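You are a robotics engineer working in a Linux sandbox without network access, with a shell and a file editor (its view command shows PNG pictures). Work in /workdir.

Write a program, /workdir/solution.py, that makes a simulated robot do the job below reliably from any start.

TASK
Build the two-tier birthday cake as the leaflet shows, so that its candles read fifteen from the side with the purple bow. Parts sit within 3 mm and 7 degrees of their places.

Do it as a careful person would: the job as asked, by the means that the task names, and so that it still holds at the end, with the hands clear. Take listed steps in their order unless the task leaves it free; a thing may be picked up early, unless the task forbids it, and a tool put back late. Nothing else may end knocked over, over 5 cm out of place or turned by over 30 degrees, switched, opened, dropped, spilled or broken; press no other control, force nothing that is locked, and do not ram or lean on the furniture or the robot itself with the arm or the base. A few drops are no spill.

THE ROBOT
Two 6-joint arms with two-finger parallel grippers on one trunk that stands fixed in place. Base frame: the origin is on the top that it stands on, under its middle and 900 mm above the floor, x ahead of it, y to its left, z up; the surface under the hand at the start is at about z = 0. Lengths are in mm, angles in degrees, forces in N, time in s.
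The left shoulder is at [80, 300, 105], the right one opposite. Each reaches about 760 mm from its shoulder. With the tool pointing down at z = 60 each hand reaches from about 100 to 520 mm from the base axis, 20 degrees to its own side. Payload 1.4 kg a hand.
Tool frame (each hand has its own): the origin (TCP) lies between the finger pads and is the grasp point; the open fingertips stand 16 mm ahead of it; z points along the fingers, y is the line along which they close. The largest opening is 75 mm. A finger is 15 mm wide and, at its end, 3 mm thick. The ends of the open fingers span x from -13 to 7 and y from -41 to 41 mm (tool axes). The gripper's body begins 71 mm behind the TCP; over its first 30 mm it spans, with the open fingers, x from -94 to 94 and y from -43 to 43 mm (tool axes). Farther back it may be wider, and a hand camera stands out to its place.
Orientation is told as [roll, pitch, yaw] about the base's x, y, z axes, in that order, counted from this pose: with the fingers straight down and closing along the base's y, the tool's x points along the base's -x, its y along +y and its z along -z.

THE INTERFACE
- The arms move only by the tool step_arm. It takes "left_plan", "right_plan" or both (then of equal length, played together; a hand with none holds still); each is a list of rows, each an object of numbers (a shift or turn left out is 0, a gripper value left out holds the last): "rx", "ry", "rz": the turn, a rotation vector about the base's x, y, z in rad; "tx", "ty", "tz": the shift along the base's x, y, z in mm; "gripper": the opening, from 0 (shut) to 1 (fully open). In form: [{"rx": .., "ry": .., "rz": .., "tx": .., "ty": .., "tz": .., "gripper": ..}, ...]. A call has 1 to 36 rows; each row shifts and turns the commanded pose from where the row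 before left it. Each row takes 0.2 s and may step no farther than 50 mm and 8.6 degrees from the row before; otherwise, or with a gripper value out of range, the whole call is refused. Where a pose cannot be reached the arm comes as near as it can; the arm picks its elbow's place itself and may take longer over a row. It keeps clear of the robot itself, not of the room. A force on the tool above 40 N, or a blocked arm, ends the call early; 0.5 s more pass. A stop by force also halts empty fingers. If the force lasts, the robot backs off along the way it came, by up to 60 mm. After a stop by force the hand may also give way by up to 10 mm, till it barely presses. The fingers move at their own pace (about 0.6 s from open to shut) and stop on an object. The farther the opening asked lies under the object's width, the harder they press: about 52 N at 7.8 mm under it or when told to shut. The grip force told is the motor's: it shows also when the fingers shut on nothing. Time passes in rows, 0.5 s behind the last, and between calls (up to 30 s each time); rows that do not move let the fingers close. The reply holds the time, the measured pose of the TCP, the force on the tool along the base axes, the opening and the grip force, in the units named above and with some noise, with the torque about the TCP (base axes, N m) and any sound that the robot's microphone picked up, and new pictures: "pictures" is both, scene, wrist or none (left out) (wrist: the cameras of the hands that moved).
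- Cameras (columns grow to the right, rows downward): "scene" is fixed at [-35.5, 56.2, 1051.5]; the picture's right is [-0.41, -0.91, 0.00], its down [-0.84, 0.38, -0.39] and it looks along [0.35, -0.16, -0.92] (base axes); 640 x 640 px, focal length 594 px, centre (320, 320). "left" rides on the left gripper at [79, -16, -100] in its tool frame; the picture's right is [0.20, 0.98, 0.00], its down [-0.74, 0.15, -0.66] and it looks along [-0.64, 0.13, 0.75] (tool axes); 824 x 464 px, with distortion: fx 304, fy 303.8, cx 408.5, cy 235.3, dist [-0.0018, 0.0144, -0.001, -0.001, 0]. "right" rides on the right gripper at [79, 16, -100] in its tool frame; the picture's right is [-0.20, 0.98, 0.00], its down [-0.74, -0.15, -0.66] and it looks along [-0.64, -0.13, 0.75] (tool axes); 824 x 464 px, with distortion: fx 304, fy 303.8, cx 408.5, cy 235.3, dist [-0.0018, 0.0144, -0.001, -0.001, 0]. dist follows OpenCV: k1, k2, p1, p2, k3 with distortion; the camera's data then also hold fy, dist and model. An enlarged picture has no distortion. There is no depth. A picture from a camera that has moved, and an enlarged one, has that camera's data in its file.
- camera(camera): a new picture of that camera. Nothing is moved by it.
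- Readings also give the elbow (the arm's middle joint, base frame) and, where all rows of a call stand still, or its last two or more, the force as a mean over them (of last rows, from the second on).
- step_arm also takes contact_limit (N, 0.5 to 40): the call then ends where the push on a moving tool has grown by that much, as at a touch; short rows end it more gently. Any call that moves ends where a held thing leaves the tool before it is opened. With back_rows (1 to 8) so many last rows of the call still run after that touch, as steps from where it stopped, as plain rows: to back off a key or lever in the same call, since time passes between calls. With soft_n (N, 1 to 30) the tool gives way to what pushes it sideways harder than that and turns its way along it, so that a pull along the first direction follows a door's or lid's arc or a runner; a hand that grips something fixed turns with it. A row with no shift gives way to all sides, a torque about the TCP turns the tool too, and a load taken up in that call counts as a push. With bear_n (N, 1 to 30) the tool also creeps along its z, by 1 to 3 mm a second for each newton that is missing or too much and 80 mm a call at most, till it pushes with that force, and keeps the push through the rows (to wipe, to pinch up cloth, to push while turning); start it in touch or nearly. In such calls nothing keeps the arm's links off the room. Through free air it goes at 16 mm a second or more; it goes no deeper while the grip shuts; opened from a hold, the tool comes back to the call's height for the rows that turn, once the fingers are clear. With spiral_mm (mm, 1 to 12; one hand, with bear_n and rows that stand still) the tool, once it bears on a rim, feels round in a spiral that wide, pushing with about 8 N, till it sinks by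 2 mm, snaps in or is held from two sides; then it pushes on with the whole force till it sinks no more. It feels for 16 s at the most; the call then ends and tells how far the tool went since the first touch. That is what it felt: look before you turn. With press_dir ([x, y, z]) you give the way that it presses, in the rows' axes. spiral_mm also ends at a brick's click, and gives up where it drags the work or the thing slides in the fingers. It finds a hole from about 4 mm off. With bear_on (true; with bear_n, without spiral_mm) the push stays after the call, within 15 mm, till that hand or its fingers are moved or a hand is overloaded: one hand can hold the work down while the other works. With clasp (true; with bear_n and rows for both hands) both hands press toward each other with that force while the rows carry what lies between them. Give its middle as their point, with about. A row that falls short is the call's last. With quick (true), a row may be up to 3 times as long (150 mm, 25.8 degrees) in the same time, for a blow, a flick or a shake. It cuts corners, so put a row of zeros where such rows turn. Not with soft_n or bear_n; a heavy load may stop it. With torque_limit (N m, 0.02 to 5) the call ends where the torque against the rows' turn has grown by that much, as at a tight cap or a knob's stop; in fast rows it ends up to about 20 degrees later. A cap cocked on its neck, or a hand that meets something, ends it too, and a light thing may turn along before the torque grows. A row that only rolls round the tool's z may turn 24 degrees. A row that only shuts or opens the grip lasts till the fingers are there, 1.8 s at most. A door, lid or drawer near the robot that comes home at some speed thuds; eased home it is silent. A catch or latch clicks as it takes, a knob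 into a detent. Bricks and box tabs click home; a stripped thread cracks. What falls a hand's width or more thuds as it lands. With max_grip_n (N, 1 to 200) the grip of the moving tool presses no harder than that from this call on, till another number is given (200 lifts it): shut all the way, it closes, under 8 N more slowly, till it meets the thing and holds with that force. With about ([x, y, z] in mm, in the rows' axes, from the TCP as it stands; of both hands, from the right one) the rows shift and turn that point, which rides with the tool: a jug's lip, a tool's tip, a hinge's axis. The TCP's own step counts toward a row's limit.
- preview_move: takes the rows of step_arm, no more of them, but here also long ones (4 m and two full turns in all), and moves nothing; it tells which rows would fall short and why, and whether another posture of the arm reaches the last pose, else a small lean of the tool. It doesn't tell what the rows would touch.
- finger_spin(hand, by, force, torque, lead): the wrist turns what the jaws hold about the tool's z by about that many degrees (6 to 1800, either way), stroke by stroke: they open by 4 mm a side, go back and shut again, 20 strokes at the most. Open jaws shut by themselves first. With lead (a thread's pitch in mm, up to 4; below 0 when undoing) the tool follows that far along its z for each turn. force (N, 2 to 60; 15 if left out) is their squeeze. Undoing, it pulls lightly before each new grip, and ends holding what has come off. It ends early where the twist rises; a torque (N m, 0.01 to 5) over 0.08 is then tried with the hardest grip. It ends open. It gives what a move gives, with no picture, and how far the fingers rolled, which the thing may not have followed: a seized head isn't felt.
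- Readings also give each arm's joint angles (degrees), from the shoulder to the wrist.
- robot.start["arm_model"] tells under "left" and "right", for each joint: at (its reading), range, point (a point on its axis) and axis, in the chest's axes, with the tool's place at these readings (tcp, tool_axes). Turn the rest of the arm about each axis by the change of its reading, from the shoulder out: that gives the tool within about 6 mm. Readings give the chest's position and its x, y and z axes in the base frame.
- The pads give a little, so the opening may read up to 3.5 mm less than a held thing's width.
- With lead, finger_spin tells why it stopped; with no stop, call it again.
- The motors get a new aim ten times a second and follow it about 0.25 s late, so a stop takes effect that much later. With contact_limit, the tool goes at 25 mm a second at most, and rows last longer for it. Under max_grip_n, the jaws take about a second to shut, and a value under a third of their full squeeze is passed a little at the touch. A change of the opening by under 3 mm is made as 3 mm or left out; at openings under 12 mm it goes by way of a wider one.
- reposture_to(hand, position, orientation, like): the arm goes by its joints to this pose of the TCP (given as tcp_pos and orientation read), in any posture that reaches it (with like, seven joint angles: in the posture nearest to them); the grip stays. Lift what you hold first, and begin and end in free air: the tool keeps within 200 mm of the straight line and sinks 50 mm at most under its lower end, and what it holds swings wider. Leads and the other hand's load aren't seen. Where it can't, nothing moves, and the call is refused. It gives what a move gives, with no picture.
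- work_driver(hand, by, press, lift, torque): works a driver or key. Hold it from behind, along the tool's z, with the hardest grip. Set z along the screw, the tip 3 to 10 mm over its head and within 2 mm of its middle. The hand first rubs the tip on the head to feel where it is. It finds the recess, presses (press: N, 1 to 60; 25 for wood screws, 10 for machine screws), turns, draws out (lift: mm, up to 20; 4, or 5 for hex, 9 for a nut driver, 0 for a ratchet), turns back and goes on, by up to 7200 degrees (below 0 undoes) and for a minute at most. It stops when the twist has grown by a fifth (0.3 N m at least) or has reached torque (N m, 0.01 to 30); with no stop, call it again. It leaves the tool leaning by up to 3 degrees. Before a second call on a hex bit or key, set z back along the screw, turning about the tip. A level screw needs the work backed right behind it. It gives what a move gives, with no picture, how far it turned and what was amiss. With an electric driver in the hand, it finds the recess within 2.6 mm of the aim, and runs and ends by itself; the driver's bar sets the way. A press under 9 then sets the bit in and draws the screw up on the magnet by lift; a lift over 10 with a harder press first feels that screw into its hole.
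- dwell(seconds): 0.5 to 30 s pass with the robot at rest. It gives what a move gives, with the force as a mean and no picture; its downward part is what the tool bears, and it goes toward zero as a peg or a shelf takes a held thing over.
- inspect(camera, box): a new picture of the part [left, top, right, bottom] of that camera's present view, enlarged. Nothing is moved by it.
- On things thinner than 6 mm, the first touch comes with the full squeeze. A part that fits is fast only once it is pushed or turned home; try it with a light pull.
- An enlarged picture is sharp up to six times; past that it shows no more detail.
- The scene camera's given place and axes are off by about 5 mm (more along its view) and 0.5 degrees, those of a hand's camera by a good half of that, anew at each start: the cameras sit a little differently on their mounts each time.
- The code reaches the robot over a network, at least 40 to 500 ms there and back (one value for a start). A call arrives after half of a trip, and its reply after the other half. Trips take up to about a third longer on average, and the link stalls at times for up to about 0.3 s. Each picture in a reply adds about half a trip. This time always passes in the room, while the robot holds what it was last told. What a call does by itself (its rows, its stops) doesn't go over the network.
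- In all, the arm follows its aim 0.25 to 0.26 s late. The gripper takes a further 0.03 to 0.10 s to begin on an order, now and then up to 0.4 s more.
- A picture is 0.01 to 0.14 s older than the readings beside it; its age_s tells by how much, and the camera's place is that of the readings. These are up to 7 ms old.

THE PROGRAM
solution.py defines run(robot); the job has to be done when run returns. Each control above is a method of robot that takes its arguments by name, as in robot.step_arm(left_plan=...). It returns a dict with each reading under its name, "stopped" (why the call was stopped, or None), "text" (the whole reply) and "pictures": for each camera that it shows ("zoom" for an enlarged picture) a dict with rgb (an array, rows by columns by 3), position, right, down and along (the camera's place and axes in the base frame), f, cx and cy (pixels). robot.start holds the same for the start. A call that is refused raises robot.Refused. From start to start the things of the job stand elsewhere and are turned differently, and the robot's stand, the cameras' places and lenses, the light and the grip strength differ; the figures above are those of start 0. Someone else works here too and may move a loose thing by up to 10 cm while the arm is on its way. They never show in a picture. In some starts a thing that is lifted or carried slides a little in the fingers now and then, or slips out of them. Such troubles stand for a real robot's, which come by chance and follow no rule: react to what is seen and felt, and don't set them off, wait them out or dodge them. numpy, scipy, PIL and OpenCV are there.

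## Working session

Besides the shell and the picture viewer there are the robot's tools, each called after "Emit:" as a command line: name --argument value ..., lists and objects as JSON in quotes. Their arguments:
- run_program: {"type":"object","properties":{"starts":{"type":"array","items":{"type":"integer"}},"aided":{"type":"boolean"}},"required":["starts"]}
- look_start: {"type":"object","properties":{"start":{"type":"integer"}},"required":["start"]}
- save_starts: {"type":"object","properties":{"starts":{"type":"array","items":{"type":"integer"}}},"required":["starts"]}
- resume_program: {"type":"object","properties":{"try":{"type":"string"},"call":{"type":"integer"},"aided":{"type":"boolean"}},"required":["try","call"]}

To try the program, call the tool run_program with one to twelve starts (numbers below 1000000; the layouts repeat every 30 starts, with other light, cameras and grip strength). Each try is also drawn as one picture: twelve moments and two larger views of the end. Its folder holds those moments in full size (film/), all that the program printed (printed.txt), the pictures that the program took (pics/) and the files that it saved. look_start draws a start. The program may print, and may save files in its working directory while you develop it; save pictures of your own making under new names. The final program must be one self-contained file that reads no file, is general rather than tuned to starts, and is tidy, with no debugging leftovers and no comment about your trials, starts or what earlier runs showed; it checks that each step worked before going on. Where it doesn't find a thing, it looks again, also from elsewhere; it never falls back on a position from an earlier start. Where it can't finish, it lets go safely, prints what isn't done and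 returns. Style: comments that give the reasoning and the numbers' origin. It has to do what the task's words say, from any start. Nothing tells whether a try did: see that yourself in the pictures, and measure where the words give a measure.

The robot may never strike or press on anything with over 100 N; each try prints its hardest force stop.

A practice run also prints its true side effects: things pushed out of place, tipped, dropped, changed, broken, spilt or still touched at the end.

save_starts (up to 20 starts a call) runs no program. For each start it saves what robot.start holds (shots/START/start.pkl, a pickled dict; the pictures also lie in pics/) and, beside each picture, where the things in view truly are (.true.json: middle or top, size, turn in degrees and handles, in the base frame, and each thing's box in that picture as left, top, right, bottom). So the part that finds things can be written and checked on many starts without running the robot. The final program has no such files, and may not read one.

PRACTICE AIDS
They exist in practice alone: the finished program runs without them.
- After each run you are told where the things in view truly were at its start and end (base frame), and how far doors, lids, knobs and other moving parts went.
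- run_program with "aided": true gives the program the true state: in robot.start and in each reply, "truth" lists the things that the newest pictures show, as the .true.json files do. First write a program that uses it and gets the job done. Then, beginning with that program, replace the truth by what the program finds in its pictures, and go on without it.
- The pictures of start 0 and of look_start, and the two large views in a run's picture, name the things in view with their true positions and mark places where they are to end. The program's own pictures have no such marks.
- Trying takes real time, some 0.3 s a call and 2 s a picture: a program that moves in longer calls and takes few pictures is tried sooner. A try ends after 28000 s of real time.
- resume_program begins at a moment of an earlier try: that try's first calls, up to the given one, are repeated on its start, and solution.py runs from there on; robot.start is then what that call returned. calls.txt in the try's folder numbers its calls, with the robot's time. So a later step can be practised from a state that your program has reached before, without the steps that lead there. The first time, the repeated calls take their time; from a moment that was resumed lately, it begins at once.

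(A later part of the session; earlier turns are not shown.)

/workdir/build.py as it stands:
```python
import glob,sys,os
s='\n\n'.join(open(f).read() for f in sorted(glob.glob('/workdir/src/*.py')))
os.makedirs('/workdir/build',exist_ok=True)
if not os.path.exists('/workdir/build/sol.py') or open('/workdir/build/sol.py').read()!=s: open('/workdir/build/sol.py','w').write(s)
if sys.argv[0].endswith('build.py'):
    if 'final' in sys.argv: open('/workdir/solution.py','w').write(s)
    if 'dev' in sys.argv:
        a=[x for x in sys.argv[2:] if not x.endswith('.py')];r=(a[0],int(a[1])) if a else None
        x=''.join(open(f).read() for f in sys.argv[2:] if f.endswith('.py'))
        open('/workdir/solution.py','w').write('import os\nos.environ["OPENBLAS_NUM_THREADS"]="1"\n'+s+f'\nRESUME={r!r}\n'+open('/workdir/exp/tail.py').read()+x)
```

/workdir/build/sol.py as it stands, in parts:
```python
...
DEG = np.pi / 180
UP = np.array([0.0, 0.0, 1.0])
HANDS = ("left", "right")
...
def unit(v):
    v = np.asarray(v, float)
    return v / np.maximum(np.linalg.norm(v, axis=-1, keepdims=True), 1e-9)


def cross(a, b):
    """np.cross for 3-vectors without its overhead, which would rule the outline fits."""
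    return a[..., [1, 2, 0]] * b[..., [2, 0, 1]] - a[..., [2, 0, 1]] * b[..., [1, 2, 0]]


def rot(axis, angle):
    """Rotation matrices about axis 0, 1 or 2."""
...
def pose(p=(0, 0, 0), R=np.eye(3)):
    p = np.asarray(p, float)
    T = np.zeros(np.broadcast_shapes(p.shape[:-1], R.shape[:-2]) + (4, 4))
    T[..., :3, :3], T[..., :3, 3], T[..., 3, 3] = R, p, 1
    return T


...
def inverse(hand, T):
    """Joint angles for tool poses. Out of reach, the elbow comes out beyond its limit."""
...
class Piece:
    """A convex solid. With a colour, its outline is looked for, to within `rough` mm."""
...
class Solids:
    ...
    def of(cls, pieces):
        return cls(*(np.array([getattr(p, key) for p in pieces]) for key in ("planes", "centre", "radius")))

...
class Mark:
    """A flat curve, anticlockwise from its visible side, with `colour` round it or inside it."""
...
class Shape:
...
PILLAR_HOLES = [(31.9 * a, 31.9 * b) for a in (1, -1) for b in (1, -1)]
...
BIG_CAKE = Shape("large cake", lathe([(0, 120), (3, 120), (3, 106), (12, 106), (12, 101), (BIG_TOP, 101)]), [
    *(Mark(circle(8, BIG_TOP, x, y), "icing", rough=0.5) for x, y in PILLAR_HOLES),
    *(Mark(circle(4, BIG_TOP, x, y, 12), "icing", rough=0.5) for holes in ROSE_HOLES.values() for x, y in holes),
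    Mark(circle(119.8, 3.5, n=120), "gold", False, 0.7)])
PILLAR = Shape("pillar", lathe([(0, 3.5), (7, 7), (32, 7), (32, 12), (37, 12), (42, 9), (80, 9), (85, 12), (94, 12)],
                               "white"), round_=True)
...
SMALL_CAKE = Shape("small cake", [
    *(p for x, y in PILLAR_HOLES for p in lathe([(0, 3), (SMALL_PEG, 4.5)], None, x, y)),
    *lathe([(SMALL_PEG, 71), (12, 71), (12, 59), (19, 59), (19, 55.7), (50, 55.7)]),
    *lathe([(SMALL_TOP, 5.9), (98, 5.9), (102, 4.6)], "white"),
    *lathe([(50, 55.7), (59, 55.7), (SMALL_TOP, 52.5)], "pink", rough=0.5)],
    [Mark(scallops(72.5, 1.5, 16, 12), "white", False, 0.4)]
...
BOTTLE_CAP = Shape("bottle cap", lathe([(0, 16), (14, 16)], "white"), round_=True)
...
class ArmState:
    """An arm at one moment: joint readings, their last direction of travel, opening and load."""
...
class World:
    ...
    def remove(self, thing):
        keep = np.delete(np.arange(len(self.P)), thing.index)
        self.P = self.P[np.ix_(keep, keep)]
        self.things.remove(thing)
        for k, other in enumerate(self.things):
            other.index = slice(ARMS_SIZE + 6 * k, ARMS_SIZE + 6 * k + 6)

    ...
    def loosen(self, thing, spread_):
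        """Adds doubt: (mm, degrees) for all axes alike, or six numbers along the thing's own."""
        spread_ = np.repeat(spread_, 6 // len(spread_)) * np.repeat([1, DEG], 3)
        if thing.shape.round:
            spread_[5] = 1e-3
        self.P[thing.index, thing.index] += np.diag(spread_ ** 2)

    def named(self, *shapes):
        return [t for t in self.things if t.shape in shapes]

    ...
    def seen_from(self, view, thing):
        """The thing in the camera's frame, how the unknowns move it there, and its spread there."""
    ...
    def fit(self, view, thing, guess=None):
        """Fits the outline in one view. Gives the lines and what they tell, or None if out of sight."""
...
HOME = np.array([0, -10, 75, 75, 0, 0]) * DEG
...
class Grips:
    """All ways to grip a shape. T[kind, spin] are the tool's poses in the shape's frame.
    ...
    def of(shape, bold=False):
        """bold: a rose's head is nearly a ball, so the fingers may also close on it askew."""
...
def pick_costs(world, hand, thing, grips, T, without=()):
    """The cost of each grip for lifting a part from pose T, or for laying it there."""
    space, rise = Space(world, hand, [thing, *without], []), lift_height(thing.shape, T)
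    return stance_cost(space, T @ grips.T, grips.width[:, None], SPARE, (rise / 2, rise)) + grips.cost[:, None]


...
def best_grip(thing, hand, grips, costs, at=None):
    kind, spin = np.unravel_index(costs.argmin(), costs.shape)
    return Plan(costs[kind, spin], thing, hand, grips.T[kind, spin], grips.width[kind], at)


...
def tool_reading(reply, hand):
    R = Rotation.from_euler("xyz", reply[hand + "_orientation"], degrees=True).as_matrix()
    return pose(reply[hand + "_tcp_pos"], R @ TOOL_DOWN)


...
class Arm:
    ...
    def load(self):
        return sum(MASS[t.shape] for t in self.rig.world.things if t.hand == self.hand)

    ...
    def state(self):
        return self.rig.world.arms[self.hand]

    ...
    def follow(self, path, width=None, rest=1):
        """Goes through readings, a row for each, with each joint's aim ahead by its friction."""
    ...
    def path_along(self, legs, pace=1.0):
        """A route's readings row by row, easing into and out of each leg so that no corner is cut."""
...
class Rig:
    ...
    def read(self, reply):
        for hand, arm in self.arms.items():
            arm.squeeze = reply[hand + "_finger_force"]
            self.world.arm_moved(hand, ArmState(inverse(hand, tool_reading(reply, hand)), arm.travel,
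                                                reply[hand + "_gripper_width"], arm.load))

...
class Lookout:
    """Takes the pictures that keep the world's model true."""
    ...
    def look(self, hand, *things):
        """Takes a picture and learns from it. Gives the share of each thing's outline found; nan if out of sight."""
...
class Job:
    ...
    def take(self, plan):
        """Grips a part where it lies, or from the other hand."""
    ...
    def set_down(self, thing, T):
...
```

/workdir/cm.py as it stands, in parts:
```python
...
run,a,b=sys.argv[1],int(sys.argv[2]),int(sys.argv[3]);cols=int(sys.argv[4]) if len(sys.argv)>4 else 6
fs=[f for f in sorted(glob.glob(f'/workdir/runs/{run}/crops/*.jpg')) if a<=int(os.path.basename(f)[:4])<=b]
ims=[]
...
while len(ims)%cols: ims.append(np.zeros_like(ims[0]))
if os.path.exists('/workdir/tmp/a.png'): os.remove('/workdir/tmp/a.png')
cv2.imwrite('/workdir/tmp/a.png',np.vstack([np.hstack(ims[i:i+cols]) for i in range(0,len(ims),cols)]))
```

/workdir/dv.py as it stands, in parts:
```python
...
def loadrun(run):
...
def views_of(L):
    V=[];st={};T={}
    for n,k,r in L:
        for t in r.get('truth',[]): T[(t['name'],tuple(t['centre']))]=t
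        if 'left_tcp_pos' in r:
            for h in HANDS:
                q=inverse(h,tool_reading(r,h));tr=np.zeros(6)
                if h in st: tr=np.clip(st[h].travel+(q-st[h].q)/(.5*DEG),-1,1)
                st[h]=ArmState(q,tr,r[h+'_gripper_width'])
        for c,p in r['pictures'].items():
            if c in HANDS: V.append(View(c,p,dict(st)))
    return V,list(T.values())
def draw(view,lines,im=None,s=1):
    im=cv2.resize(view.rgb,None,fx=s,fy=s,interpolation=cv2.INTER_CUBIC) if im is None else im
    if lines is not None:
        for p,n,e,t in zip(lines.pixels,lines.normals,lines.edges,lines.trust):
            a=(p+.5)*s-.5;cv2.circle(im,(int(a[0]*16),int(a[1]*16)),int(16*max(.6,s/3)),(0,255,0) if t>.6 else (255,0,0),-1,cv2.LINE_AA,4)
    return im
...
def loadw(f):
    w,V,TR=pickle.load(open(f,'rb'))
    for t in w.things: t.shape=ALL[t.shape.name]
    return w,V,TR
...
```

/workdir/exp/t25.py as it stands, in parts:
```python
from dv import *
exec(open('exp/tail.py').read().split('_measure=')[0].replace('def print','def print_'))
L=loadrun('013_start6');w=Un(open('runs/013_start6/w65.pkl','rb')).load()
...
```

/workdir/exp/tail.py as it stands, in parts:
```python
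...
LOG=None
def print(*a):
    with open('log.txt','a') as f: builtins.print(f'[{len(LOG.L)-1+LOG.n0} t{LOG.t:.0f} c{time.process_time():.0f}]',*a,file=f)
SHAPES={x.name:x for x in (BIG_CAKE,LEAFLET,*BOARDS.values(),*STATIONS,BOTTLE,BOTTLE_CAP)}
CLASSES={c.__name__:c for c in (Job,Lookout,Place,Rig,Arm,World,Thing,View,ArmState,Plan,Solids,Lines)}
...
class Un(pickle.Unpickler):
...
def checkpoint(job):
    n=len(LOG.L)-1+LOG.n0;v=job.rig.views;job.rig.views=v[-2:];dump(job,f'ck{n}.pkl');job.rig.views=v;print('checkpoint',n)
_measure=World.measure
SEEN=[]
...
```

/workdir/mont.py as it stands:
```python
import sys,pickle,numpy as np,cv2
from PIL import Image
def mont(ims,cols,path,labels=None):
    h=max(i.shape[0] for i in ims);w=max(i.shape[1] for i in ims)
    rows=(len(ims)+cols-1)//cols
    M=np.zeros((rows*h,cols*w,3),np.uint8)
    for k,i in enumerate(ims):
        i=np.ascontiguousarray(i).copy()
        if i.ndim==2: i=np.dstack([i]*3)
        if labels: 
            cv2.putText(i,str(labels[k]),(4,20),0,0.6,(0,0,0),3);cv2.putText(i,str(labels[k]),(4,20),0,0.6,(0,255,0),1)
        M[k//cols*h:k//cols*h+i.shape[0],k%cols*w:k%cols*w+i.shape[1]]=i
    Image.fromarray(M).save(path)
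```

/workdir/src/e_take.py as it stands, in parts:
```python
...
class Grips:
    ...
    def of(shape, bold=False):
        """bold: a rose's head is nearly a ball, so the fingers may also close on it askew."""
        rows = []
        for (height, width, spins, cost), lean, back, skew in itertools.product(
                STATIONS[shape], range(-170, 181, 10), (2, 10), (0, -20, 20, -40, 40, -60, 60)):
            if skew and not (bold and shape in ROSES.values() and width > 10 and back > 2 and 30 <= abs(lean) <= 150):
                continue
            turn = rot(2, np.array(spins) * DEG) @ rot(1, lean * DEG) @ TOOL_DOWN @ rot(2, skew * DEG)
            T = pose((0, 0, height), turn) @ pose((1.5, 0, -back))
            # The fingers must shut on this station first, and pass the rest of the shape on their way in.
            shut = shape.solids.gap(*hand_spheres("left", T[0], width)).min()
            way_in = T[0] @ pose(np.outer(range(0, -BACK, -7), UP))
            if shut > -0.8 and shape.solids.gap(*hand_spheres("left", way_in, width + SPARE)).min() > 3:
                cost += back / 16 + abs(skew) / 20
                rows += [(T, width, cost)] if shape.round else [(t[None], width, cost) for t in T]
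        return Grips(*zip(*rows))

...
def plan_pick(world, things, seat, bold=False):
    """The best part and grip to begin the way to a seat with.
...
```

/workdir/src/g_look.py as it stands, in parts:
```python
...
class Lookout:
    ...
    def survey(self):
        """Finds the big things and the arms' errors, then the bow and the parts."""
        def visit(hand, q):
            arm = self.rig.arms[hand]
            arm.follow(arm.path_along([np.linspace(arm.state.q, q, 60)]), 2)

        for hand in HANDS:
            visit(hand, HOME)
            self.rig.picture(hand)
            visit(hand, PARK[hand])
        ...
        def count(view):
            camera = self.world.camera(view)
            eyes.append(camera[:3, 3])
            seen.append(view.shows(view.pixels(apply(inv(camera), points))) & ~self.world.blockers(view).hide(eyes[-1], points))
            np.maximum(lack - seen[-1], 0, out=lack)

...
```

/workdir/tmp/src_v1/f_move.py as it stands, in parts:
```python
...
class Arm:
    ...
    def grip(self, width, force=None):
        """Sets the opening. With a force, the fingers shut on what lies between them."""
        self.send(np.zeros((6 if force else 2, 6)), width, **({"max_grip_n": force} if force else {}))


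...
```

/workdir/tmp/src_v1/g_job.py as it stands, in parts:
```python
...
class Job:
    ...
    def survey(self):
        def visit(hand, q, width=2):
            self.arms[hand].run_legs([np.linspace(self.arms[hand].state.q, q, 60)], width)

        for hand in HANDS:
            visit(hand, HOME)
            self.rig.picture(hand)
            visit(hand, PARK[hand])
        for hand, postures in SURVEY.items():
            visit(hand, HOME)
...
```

View /workdir/runs/014_start53/film.png

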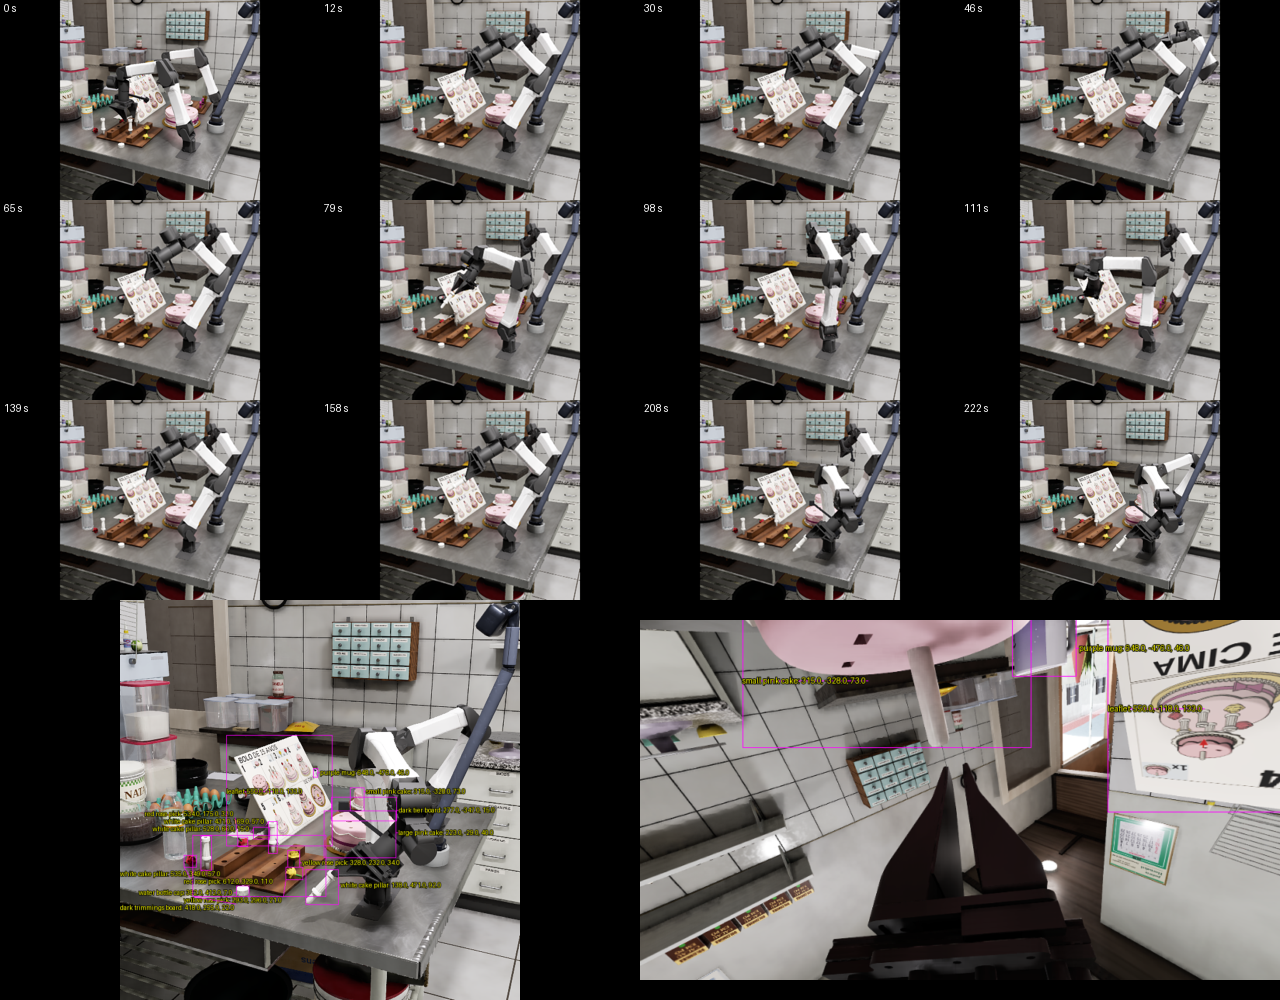

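```bash
cd /workdir; python3 - <<'E'
from dv import *
for s,a in ((53,81),(55,78),(56,69),(57,65),(58,66),(59,78)):
    L=pickle.load(open(f'runs/014_start{s}/log.pkl','rb'));print('==',s)
    for i,(n,k,r) in enumerate(L):
        tr=[(t['centre'],t['tilt'],t['yaw']) for t in r.get('truth',[]) if t['name']=='small pink cake']
        if i>=a and 'right_plan' in k and (r['pictures'] or 'max_grip_n' in k or r['stopped']): print(i,round(r['time'],1),np.round(r['right_tcp_pos']),r['right_gripper_width'],r['right_finger_force'],r['right_force'],tr,'shut' if 'max_grip_n' in k else '')
E
```

```text
== 53
81 214.9 [ 310. -310.  107.] 25.8 0.1 [0.4, 3.4, 1.1] [([321.0, -324.0, 73.0], 0, -87.0)] 
83 219.6 [ 321. -322.  101.] 9.2 22.9 [0.8, 3.3, 1.3] [([322.0, -323.0, 73.0], 0, -87.0)] shut
84 221.7 [ 322. -328.  144.] 8.3 0.1 [0.6, 0.7, -0.5] [([315.0, -328.0, 73.0], 0, -87.0)] 
== 55
78 237.7 [ 322. -401.  122.] 26.2 0.0 [-1.6, 1.0, -1.6] [([335.0, -412.0, 73.0], 0, -92.0)] 
80 242.0 [ 333. -411.  111.] 9.0 8.6 [-1.1, 1.9, 2.7] [([336.0, -411.0, 73.0], 0, -92.0)] shut
82 244.9 [ 328. -411.  138.] 8.8 8.8 [0.0, -0.2, -6.6] [([329.0, -411.0, 98.0], 1, -91.0)] 
86 254.1 [ 328. -412.  140.] 8.8 8.2 [1.8, 0.2, -6.5] [([330.0, -412.0, 100.0], 1, -91.0)] 
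90 265.4 [ 332. -403.  136.] 8.8 7.7 [-1.8, 3.3, -5.9] [([331.0, -401.0, 99.0], 2, -2.0)] 
98 277.8 [ 316. -420.  140.] 18.0 0.0 [0.2, 2.7, -2.4] [([339.0, -406.0, 73.0], 0, 5.0)] 
101 285.1 [ 345. -404.  145.] 25.9 0.0 [-2.6, 0.8, -1.5] [([339.0, -406.0, 73.0], 0, 5.0)] 
== 56
69 216.9 [ 313. -295.  112.] 26.4 0.0 [0.5, 3.8, -0.4] [([326.0, -308.0, 73.0], 0, -86.0)] 
71 222.5 [ 324. -307.  105.] 9.4 5.4 [-0.5, 2.4, 0.8] [([327.0, -307.0, 73.0], 0, -86.0)] shut
73 225.4 [ 322. -311.  131.] 9.4 5.2 [-0.1, -0.8, -7.6] [([323.0, -312.0, 98.0], 2, -86.0)] 
77 238.0 [ 330. -308.  137.] 9.4 5.2 [-1.8, 3.9, -4.2] [([331.0, -307.0, 108.0], 2, 12.0)] 
83 249.4 [ 307. -339.  112.] 18.4 0.1 [-0.5, 4.3, 1.0] [([332.0, -316.0, 73.0], 0, 4.0)] 
86 258.1 [ 334. -315.  142.] 26.4 0.0 [-0.9, -0.9, -0.2] [([332.0, -316.0, 73.0], 0, 4.0)] 
88 261.0 [ 334. -317.  126.] 26.4 0.0 [0.1, 0.2, 0.8] [([332.0, -316.0, 73.0], 0, 4.0)] 
91 267.4 [ 334. -319.  107.] 9.6 16.7 [-0.8, 0.1, 0.6] [([332.0, -316.0, 73.0], 0, 4.0)] shut
93 270.3 [ 334. -321.  134.] 9.2 6.4 [-0.2, 0.5, -6.3] [([332.0, -318.0, 98.0], 1, 5.0)] 
98 283.2 [ 335. -321.  135.] 9.2 5.3 [0.1, -0.9, -6.1] [([333.0, -318.0, 100.0], 1, 6.0)] 
102 290.4 [ 335. -321.  136.] 9.2 6.2 [-0.1, -0.2, -6.1] [([334.0, -318.0, 101.0], 1, 6.0)] 
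106 302.2 [ 336. -322.  138.] 9.2 6.2 [0.4, 0.1, -6.2] [([334.0, -318.0, 102.0], 1, 6.0)] 
111 320.9 [ 318. -299.  132.] 9.2 5.9 [4.2, 1.3, -3.3] [([321.0, -299.0, 97.0], 1, -82.0)] 
119 334.1 [ 315. -299.  144.] 18.2 0.0 [-3.9, 0.4, -2.1] [([319.0, -299.0, 73.0], 0, -82.0)] 
== 57
65 192.6 [ 329. -412.  114.] 26.2 0.0 [-0.1, 1.2, 2.3] [([335.0, -424.0, 73.0], 0, -92.0)] 
68 197.7 [ 336. -420.  101.] 9.3 14.4 [0.3, 0.7, 0.9] [([335.0, -424.0, 73.0], 0, -92.0)] shut
70 200.4 [ 329. -419.  124.] 8.5 11.0 [0.5, -0.1, -7.1] [([327.0, -423.0, 96.0], 2, -91.0)] 
76 221.5 [ 331. -419.  128.] 8.2 10.2 [1.0, -0.8, -6.1] [([328.0, -423.0, 99.0], 1, -91.0)] 
81 234.3 [ 331. -420.  129.] 8.2 10.4 [0.8, -1.0, -5.4] [([329.0, -423.0, 101.0], 1, -91.0)] 
== 58
66 191.3 [ 325. -393.  128.] 26.4 0.0 [2.3, 1.4, 0.7] [([339.0, -407.0, 73.0], 0, -90.0)] 
69 196.6 [ 333. -406.  117.] 10.1 6.6 [-0.9, 1.7, 2.0] [([339.0, -407.0, 73.0], 0, -90.0)] shut
71 199.0 [ 330. -407.  147.] 9.9 5.3 [-0.1, 0.0, -6.8] [([336.0, -408.0, 102.0], 0, -90.0)] 
74 208.4 [ 333. -416.  143.] 9.9 5.5 [-1.2, 3.2, -7.3] [([336.0, -409.0, 103.0], 1, -4.0)] 
83 220.3 [ 307. -424.  138.] 18.8 0.1 [0.7, 1.1, -2.0] [([340.0, -413.0, 73.0], 0, -3.0)] 
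86 226.4 [ 341. -416.  146.] 25.8 0.0 [-2.7, 0.0, -2.2] [([340.0, -413.0, 73.0], 0, -3.0)] 
88 228.7 [ 343. -414.  128.] 25.8 0.1 [3.9, -1.9, 2.2] [([340.0, -413.0, 73.0], 0, -3.0)] 
90 233.4 [ 342. -414.  111.] 9.3 18.4 [3.1, -1.2, 1.6] [([340.0, -413.0, 73.0], 0, -3.0)] shut
92 235.8 [ 343. -416.  139.] 8.6 9.0 [-0.8, 0.7, -7.1] [([341.0, -415.0, 100.0], 1, -3.0)] 
97 249.1 [ 344. -416.  141.] 8.6 9.1 [0.3, -0.6, -5.5] [([342.0, -415.0, 102.0], 1, -3.0)] 
101 256.1 [ 344. -416.  142.] 8.6 9.1 [0.0, -0.6, -5.6] [([343.0, -415.0, 103.0], 1, -3.0)] 
105 265.7 [ 345. -416.  143.] 8.6 8.7 [0.1, -0.5, -5.1] [([343.0, -415.0, 104.0], 1, -3.0)] 
108 275.7 [ 340. -415.  132.] 8.6 8.9 [0.5, 0.1, -2.9] [([344.0, -412.0, 97.0], 2, -90.0)] 
116 286.0 [ 335. -412.  144.] 17.5 0.1 [-2.8, 1.6, -1.1] [([342.0, -410.0, 73.0], 0, -91.0)] 
== 59
78 216.6 [ 316. -322.  122.] 26.4 0.1 [0.9, 3.0, 0.3] [([335.0, -342.0, 73.0], 0, -90.0)] 
80 221.2 [ 327. -336.  117.] 10.1 20.0 [1.1, 1.4, 2.0] [([335.0, -342.0, 73.0], 0, -90.0)] shut
82 223.7 [ 326. -338.  145.] 9.6 5.9 [0.6, -0.5, -7.9] [([334.0, -344.0, 99.0], 1, -90.0)] 
86 234.7 [ 318. -357.  148.] 9.6 5.7 [0.4, 3.6, -6.9] [([328.0, -349.0, 107.0], 1, -4.0)] 
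95 247.7 [ 280. -377.  116.] 18.5 0.0 [0.6, 4.0, -1.5] [([323.0, -350.0, 73.0], 0, -3.0)] 
```

```bash
cd /workdir; cat > rp.py <<'E'
# replay helpers: run the present code against the logged replies of a run
from dv import *
import sol
_t=open('/workdir/exp/tail.py').read()
_t=_t.split('_measure=')[0].replace('def print','def print_')
_t=_t.replace(",BOTTLE_CAP)",")")
exec(_t)
class End(Exception): pass
class Fake:
    class Refused(Exception): pass
    def __init__(s,L,n,stop=None): s.L=L;s.n=n;s.start=L[0][2];s.stop=stop;s.truth=[]
    def __getattr__(s,name):
        if name.startswith('__'): raise AttributeError(name)
        def f(**k):
            s.n+=1
            if s.n>=len(s.L) or (s.stop and s.n>s.stop): raise End
            n,kk,r=s.L[s.n]
            if n!=name or ('pictures' in kk)!=('pictures' in k): raise End(f'diverged at {s.n}: {n} {name}')
            if r['pictures']: s.truth=r.get('truth',[])
            return r
        return f
def resume(run,n,stop=None,f=None):
    global LOG
    L=loadrun(run);LOG=Fake(L,n,stop)
    job=Un(open(f'/workdir/runs/{run}/'+(f or f'ck{n}.pkl'),'rb')).load()
    return job,LOG
def show(w,view,things,s=1.5):
    im=None
    for t in things:
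        l=w.fit(view,t)
        if l is not None: im=draw(view,l,im,s);print(t.shape.name,'share %.2f n%d/%d'%(l.share,l.count,l.whole),(l.twist*[1,1,1,57,57,57]).round(1))
        else: print(t.shape.name,'none')
    return im if im is not None else draw(view,None,None,s)
def save(ims,cols=2):
    if os.path.exists('/workdir/tmp/a.png'): os.remove('/workdir/tmp/a.png')
    ims=list(ims)
    while len(ims)%cols: ims.append(np.zeros_like(ims[0]))
    Image.fromarray(np.vstack([np.hstack(ims[i:i+cols]) for i in range(0,len(ims),cols)])).save('/workdir/tmp/a.png')
def stateat(L,n):
    st={}
    for _,k,r in L[:n+1]:
        if 'left_tcp_pos' in r:
            for h in HANDS:
                q=inverse(h,tool_reading(r,h));tr=np.zeros(6)
                if h in st: tr=np.clip(st[h].travel+(q-st[h].q)/(.5*DEG),-1,1)
                st[h]=ArmState(q,tr,r[h+'_gripper_width'])
    return st
E
cat > tmp/t1.py <<'E'
from rp import *
job,R=resume('014_start58',60,92,'job.pkl');w=job.world
job.aim=job.places[8];sm=w.named(SMALL_CAKE)[0];g=Grips.of(SMALL_CAKE)
og=Lookout.gauge
ims=[]
def gauge(self,thing,hands,sp,*b):
    if R.n>=90:
        self.look(hands[0]);v=self.rig.views[-1];print(thing.T)
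        ims.append(show(w,v,[thing],1))
        w.loosen(thing,sp);ims.append(show(w,v,[thing],1))
        T,_,s=w.seen_from(v,thing);print(np.sqrt(np.diag(s))*[1,1,1,57,57,57]);raise End
    return og(self,thing,hands,sp,*b)
Lookout.gauge=gauge
try:
  for k in range(3):
    T2=sm.T@pose(R=rot(2,(k+1)*np.pi/2))
    p=best_grip(sm,'right',g,pick_costs(w,'right',sm,g,sm.T)+pick_costs(w,'right',sm,g,T2),T2)
    job.take(p);job.set_down(sm,T2)
except End as e: print(e,R.n)
ims.append(draw(job.rig.views[-2],None));save(ims)
E
python3 - <<'E'
exec(open('/workdir/tmp/t1.py').read())
E
```

```text
[[ 0.94 -0.34 -0.   -0.94]
 [-0.34 -0.94 -0.    0.55]
 [ 0.    0.   -1.   86.75]
 [ 0.    0.    0.    1.  ]]
small cake share 0.15 n204/283 [ 0.8 -0.2 -0.  -0.  -0.  -0. ]
small cake share 0.19 n208/287 [-0.9 -0.5  0.2 -2.   3.   3. ]
[1.57 1.58 1.55 3.98 3.98 3.99]
 92
```

View /workdir/tmp/a.png

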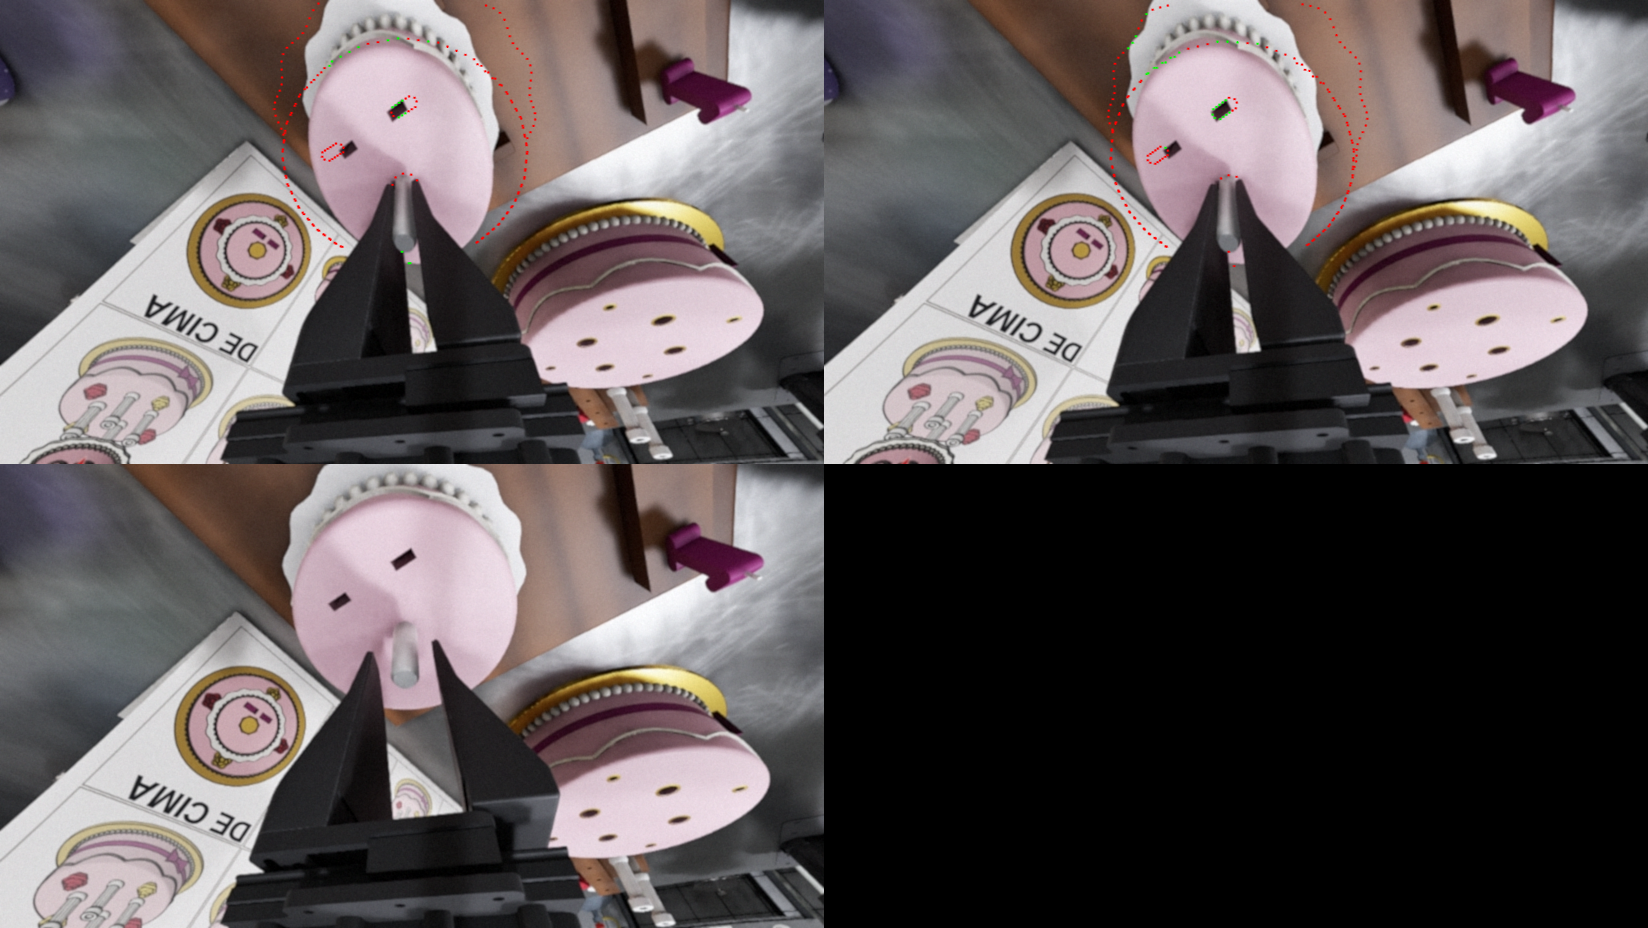

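```bash
cd /workdir; ls exp; cat exp/x2.py | cut -c1-260; for d in runs/013_*; do echo $d; grep -i "shut\|force\|grip" $d/log.txt | cut -c1-260 | head -5; done 2>/dev/null | head -70
```

```text
ba.py
m1.py
t1.py
t10.py
t11.py
t12.py
t13.py
t14.py
t15.py
t16.py
t17.py
t18.py
t19.py
t2.py
t20.py
t21.py
t22.py
t23.py
t24.py
t25.py
t26.py
t3.py
t4.py
t5.py
t6.py
t7.py
t8.py
t9.py
tail.py
x1.py
x2.py
x3.py

def zoom(job,h,P,half=45):
    v=job.rig.picture(h);u=v.pixels(apply(inv(job.world.camera(v)),P[None]))[0];u=np.clip(u,half,v.size-half-1)
    LOG.inspect(camera=h,box=[int(u[0]-half),int(u[1]-half),int(u[0]+half),int(u[1]+half)]);dump(job.world,f'w{len(LOG.L)-1}.pkl')
def rd(tag,h):
    r=LOG.L[-1][2];print(tag,r[h+'_tcp_pos'],r[h+'_force'],r[h+'_gripper_width'],r[h+'_finger_force'],[(t['centre'],t['tilt'],t['yaw']) for t in r.get('truth',[]) if 'cake' in t['name'] and 'pink' in t['name']])
def direct(job,th,h,seat=None):
    w=job.world;g=Grips.of(th.shape);c=pick_costs(w,h,th,g)
    c=c+(place_costs(w,h,th,g,seat).min(1)[:,None] if seat is not None else 1.2*(1+g.T[...,2,2]))
    k=np.unravel_index(c.argmin(),c.shape);print('cost',c.min(),'lean',np.arccos(-g.T[k][2,2])/DEG,g.width[k[0]]);return Plan(c.min(),h,g.T[k],g.width[k[0]],th.T)
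def _run(robot):
    s=int(os.getcwd().split('start')[-1])
    if s==3:
        rng=np.random.default_rng(0);out=[]
        for it in range(420):
            h=HANDS[it%2];q=rng.uniform([-140,-70,95,-86,-86,-116],[140,50,172,86,86,116])*DEG
            if it%3: q[0]*=.3
            T=forward(h,q)
            while not 30<T[2,3]<330 or np.hypot(*(T[:2,3]-BASE[h][:2]))>300:
                q=rng.uniform([-140,-70,95,-86,-86,-116],[140,50,172,86,86,116])*DEG;q[0]*=.3 if it%3 else 1;T=forward(h,q)
            q0=inverse(h,tool_reading(robot.start,h));mid=np.r_[q[0],HOME[1:]]
            Q=np.vstack([np.linspace(q0,HOME,3),np.linspace(HOME,mid,5)[1:],np.linspace(mid,q,30)[1:]]);st=steps_of(forward(h,Q))
            rows=[dict(zip(("tx","ty","tz","rx","ry","rz"),map(float,x))) for x in st]
            try: out.append((h,Q[1:],LOG.r.preview_move(**{h+'_plan':rows})['text']))
            except Exception as e: out.append((h,Q[1:],'ERR '+str(e)))
        pickle.dump(out,open('pv.pkl','wb'));return
    job=Job(robot);job.survey();w=job.world;sm=job.named(SMALL_CAKE)[0];rig=job.rig
    if s==32:
        for h in HANDS:
            o=OTHER[h];eyes=[];P=BASE[o]+np.array([(0,0,50),(0,100,30),(0,-100,30),(0,0,130)])
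            for k in range(3):
                if job.view_from(h,P,eyes,[UNSEEN],distance=(300,420),rise=(10,70),without=()): job.look(h);eyes.append(w.camera(rig.views[-1])[:3,3]);dump((w,rig.views[-1]),f'v{h}{k}.pkl')
            rig.go(h,PARK[h],extra=[UNSEEN])
        r=LOG.L[-1][2];T=forward('left',HOME);e=Rotation.from_matrix(T[:3,:3]@TOOL_DOWN).as_euler('xyz',degrees=True)
        r=LOG.reposture_to(hand='left',position=T[:3,3].tolist(),orientation=e.tolist());print(r['text'],(inverse('left',tool_reading(r,'left'))-HOME)/DEG)
        rig.read(r);job.arms['left'].aim=T;rig.go('left',PARK['left']);print((job.arms['left'].state.q-PARK['left'])/DEG)
    if s in (1,5,6):
        GRIP_FORCE[SMALL_CAKE]={1:12,5:13.5,6:15}[s];h='right';arm=job.arms[h];T0=sm.T.copy();p=direct(job,sm,h);job.take(sm,p);rd('lifted',h)
        arm.slide(shifted(arm.tool,(0,110,95)),step=15,rest=3);job.look(h,sm);rd('aside',h)
        for tgt,rise in ((T0[:3,3],(30,70)),(w.where(sm)[:3,3],(-5,5))):
            if job.view_from('left',tgt+np.array([(40,40,0),(-40,-40,0),(0,0,0.)]),rise=rise,without=[sm],distance=(200,380)): job.look('left',sm);zoom(job,'left',tgt,100)
        LOG.dwell(seconds=25);job.look(h,sm);rd('dwelt',h);rig.go('left',PARK['left'])
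        arm.slide(shifted(T0,25*UP)@inv(sm.T),step=15);arm.slide(T0@inv(sm.T));w.hand_to(sm,None);job.let_go(h);job.look(h,sm);rd('end',h)
    if s==9:
        ps=find_parts(w,rig.views,[PILLAR]*4,(250,150,6),(450,400,100),np.eye(3)[None]);th=min(ps,key=lambda t:t.T[1,3]);h='left';arm=job.arms[h]
        job.take(th,direct(job,th,h));seat=job.cake.T@pose((0,0,80));c=place_costs(w,h,th,Grips.present(th,24),shifted(seat,3*UP))[0];seat=seat@pose(R=rot(2,ALL_ROUND[c.argmin()]*DEG))
        rig.go(h,w.readings_for(h,shifted(seat,25*UP)@inv(th.T)))
        for d in (3,-10,-20,-30): arm.slide(shifted(seat,d*UP)@inv(th.T),step=3,rest=4);job.look(h,th);rd(f'press {d}',h)
        arm.slide(shifted(seat,30*UP)@inv(th.T));job.look(h,th);rd('end',h)
    if s in (10,11,12,18,20,24):
        B=job.named(BOARDS['right'])[0].T;name='candle 1' if s in(10,12,20) else 'candle 5';cs=[]
        for n,y in (('candle 1',-85),('candle 5',-10)):
            cs.append(w.add(CANDLES[n],B@pose((100,y,12)),(1.5,2)))
        th=cs[name=='candle 5'];h='right';arm=job.arms[h];seat=lambda: sm.T@pose((*SLOTS[name],SMALL_TOP-CANDLE_PEG))
        job.take(th,direct(job,th,h,seat()));tool=lambda ht,o=(0,0): seat()@pose((*o,ht))@inv(th.T);tip=lambda:th.T[:3,3]
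        off=lambda:(inv(seat())@w.where(th))[:3,3]-(0,0,18)
        rig.go(h,w.readings_for(h,tool(36)))
        states=[w.arm_solids(h,ArmState(w.readings_for(h,tool(k)),0,20)) for k in (36,0)]
        seen=job.view_from('left',apply(shifted(seat(),22*UP),th.shape.skin),[apply(tool(0),CAMERA[h][None,:3,3])[0]],states,[th],rise=(15,50),distance=(190,380))
        def both():
            for x in (['left'] if seen else [])+[h]: job.look(x,sm,th)
        w.loosen(th,(1,3));both()
        if seen: zoom(job,'left',w.where(th)[:3,3],30)
        zoom(job,h,w.where(th)[:3,3],40)
        trials=[(0,0),(1.5,0),(-1.5,0),(0,1.5),(0,-1.5),(2.5,0),(0,2.5),(-2.5,0),(0,-2.5)] if s<15 else [(3,0),(0,3),(-3,0),(0,-3),(2,2)]
        for o in trials:
            arm.slide(tool(23,o));both();c=arm.effects(tip())[:3,1];Wt=np.diag([1,1,.3,20,20,20]);Wt[:2,2]=-c[:2]/c[2];n=len(LOG.L)
            m=arm.settle(shifted(tool(18,o),4*c/c[2]),tip(),Wt,.7,8);a=off();n=len(LOG.L)-n
            arm.shift_joints(np.eye(6)[1]*-(a[2]+6)/c[2]);b=off()
            print('trial',o,'miss %.1f n%d'%(m,n),a.round(1),'->',b.round(1),LOG.L[-1][2]['right_force'],'slope',(c/c[2]).round(2))
            if s>15 and b[2]>-3:
                r=LOG.step_arm(right_plan=[{'tx':0}]*3,bear_n={18:3,20:5,24:2}[s],spiral_mm=5,press_dir=[0,0,-1]);rig.read(r)
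                print('  spiral',off().round(1),r['right_force'],[l for l in r['text'].split('\n') if not l.startswith(('left_','right_','time','chest'))],r['time']);arm.aim=tool_reading(r,h);arm.lead*=0
                arm.slide(shifted(arm.tool,22*UP));w.loosen(th,(1,3))
            elif o==(0,0):
                arm.slide(tool(-2),step=5);print('  down',off().round(1),LOG.L[-1][2]['right_force']);both()
            w.loosen(th,(.3,1))
        arm.slide(tool(30));both()
runs/013_start1
runs/013_start10
runs/013_start11
runs/013_start12
runs/013_start18
runs/013_start20
runs/013_start24
runs/013_start3
runs/013_start32
left_force: [-1.3, -0.2, -3.7]
left_gripper_width: 10.0
left_finger_force: 0.1
right_force: [-0.2, 1.1, 2.6]
right_gripper_width: 10.0
runs/013_start5
runs/013_start6
runs/013_start9
```

```bash
cd /workdir; cat >> rp.py <<'E'
def scaled(shape,M):
    ms=[]
    for m in shape.marks:
        k=Mark(m.points@M,m.colour,True,m.rough)
        if (k.outward*m.outward).sum()<0: k.outward=-k.outward
        ms.append(k)
    s=Shape(shape.name,[Piece(p.corners@M,p.colour,p.rough) for p in shape.pieces],ms);s.middle=shape.middle
    return s
def fitscale(w,v,t,d,ratios,others=(1,),sp=(1.5,1.5,1.5,2,2,2)):
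    out=[];P=w.P.copy();w.loosen(t,sp);e=cross(d,UP)
    for r in ratios:
        for o in others:
            t.shape=scaled(SMALL_CAKE,np.eye(3)-(1-r)*np.outer(d,d)-(1-o)*np.outer(e,e));l=w.fit(v,t)
            if l is not None:
                res=np.sqrt(np.average(np.minimum(l.edges**2,2)))
                out.append((round(l.share,2),round(r,3),o,l))
    t.shape=SMALL_CAKE;w.P=P
    return sorted(out,key=lambda x:-x[0])
E
cat > tmp/t1.py <<'E'
from rp import *
job,R=resume('014_start58',60,92,'job.pkl');w=job.world
job.aim=job.places[8];sm=w.named(SMALL_CAKE)[0];g=Grips.of(SMALL_CAKE)
og=Lookout.gauge
ims=[]
def gauge(self,thing,hands,sp,*b):
    if R.n>=90:
        self.look(hands[0]);v=self.rig.views[-1];d=unit(thing.T[1,:3]*(1,1,0))
        o=fitscale(w,v,thing,d,np.arange(.7,.82,.015),(.97,1,1.03,1.06));print([x[:3] for x in o[:10]]);print(o[0][3].twist*[1,1,1,57,57,57])
        ims.append(draw(v,o[0][3],None,1.5));raise End
    return og(self,thing,hands,sp,*b)
Lookout.gauge=gauge
try:
  for k in range(3):
    T2=sm.T@pose(R=rot(2,(k+1)*np.pi/2))
    p=best_grip(sm,'right',g,pick_costs(w,'right',sm,g,sm.T)+pick_costs(w,'right',sm,g,T2),T2)
    job.take(p);job.set_down(sm,T2)
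except End as e: print(e,R.n)
save(ims,1)
E
python3 - <<'E'
exec(open('/workdir/tmp/t1.py').read())
E
```

```text
[(0.86, np.float64(0.715), 1.03), (0.86, np.float64(0.73), 1.03), (0.86, np.float64(0.73), 1.06), (0.85, np.float64(0.715), 1), (0.85, np.float64(0.745), 1.06), (0.85, np.float64(0.76), 1.06), (0.84, np.float64(0.7), 1), (0.84, np.float64(0.73), 1), (0.83, np.float64(0.745), 1.03), (0.81, np.float64(0.73), 0.97)]
[ 0.61 -0.05  1.83  0.81  1.14  1.66]
 92
```

View /workdir/tmp/a.png

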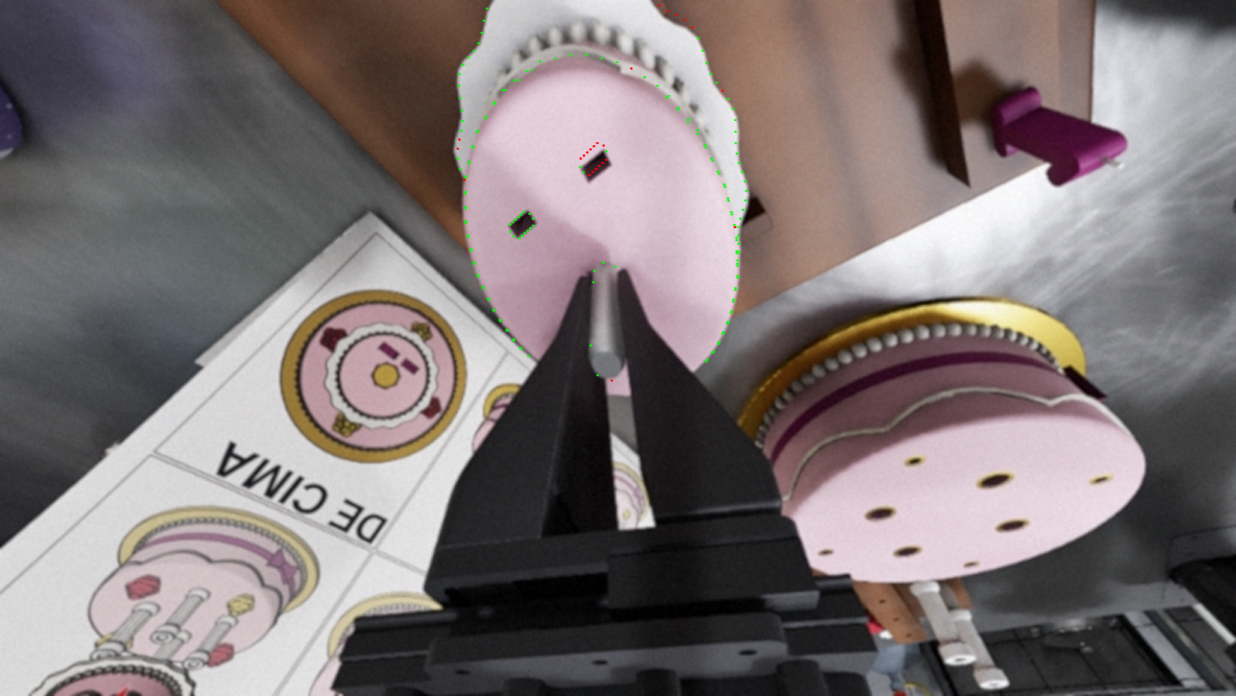

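```bash
cd /workdir; python3 - <<'E'
import re
def sub(f,a,b,n=1):
    s=open(f).read();assert s.count(a)>=1,(f,a);open(f,'w').write(s.replace(a,b) if n==0 else s.replace(a,b,n))
sub('src/g_look.py','''        def visit(hand, q):
            arm = self.rig.arms[hand]
            arm.follow(arm.path_along([np.linspace(arm.state.q, q, 60)]), 2)

        for hand in HANDS:
            visit(hand, HOME)
''','''        def visit(hand, q, width=2):
            arm = self.rig.arms[hand]
            arm.follow(arm.path_along([np.linspace(arm.state.q, q, 60)]), width)

        for hand in HANDS:
            # The fingers stay open on the way up: a part may be standing between them.
            visit(hand, HOME, None)
''')
sub('src/e_take.py','''                cost += back / 16 + abs(skew) / 20
''','''                # The small cake hangs safest where its dowel lies along the fingers.
                cost += back / 16 + abs(skew) / 20 + (lean / 25) ** 2 * (shape is SMALL_CAKE)
''')
E
cat > tmp/t2.py <<'E'
from rp import *
LOG=None
def worlds():
    for s in SURV:
        w,V,TR=loadw(f'tmp/p{s}.pkl');yield s,w
    for f in sorted(glob.glob('runs/014_*/job.pkl')):
        yield int(f.split('start')[1].split('/')[0]),Un(open(f,'rb')).load().world
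if __name__=='__main__':
  for s,w in worlds():
    w.shunned={h:[] for h in HANDS}
    sm=w.named(SMALL_CAKE)[0];big=w.named(BIG_CAKE)[0];seat=big.T@pose((0,0,134));t=time.time()
    for p,(x,y) in zip(w.named(PILLAR),PILLAR_HOLES): p.T=big.T@pose((x,y,48))
    p=plan_pick(w,[sm],seat)
    print(s,big.T[:2,3].round(),round(np.arctan2(big.T[1,0],big.T[0,0])/DEG),p.hand,'%.1f'%p.cost,None if p.hand is None else round(np.arccos(-p.grip[2,2])/DEG),None if p.hand is None else p.grip[:3,3].round(),p.at is not None,'%.0fs'%(time.time()-t))
E
python3 - <<'E'
exec(open('/workdir/tmp/t2.py').read())
E
```

```text
0 [272. -94.] -179 right 3.6 30 [ 2.  1. 86.] False 1s
1 [291.  61.] 177 right 3.7 30 [ 1.  2. 86.] False 1s
32 [291.  67.] 177 right 4.8 30 [ 1.  2. 86.] False 1s
5 [ 293. -149.] 99 right 8.6 10 [ 2.  1. 87.] True 1s
6 [ 277. -161.] 173 right 3.6 30 [ 2.  1. 86.] False 1s
9 [276.  33.] -177 right 3.6 30 [ 1.  2. 86.] False 1s
10 [ 283. -144.] 179 right 3.8 30 [ 2.  1. 86.] False 1s
11 [ 303. -101.] -179 right 3.6 30 [ 2.  1. 86.] False 1s
12 [274. -69.] -178 right 3.6 30 [ 1.  2. 86.] False 1s
18 [298. -29.] 92 right 8.2 10 [ 2.  1. 87.] True 1s
20 [ 274. -149.] 5 right 8.3 10 [ 0. -2. 87.] True 1s
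24 [ 251. -149.] -178 right 5.0 30 [ 2.  1. 86.] False 0s
33 [203. -20.] -90 right 3.6 30 [ 2. -1. 86.] False 0s
34 [ 275. -124.] 176 right 3.6 30 [ 2.  1. 86.] False 0s
37 [ 275. -170.] -2 right 6.6 30 [-1. -2. 86.] False 0s
38 [241.  29.] 177 right 3.6 30 [ 1.  2. 86.] False 0s
43 [302. -39.] 175 right 3.6 30 [ 2.  1. 86.] False 0s
44 [301. -62.] 176 right 3.6 30 [ 1.  2. 86.] False 1s
53 [223. -30.] 172 right 3.6 30 [ 1.  2. 86.] False 0s
55 [ 284. -155.] -178 right 3.6 30 [ 2.  1. 86.] False 1s
56 [213.   5.] -178 right 3.6 30 [ 2.  1. 86.] False 1s
57 [ 259. -166.] 176 right 4.2 30 [ 2.  1. 86.] False 0s
58 [ 276. -127.] -178 right 3.6 30 [ 1.  2. 86.] False 0s
59 [231. -54.] -10 right 4.0 30 [ 0. -2. 86.] False 0s
```

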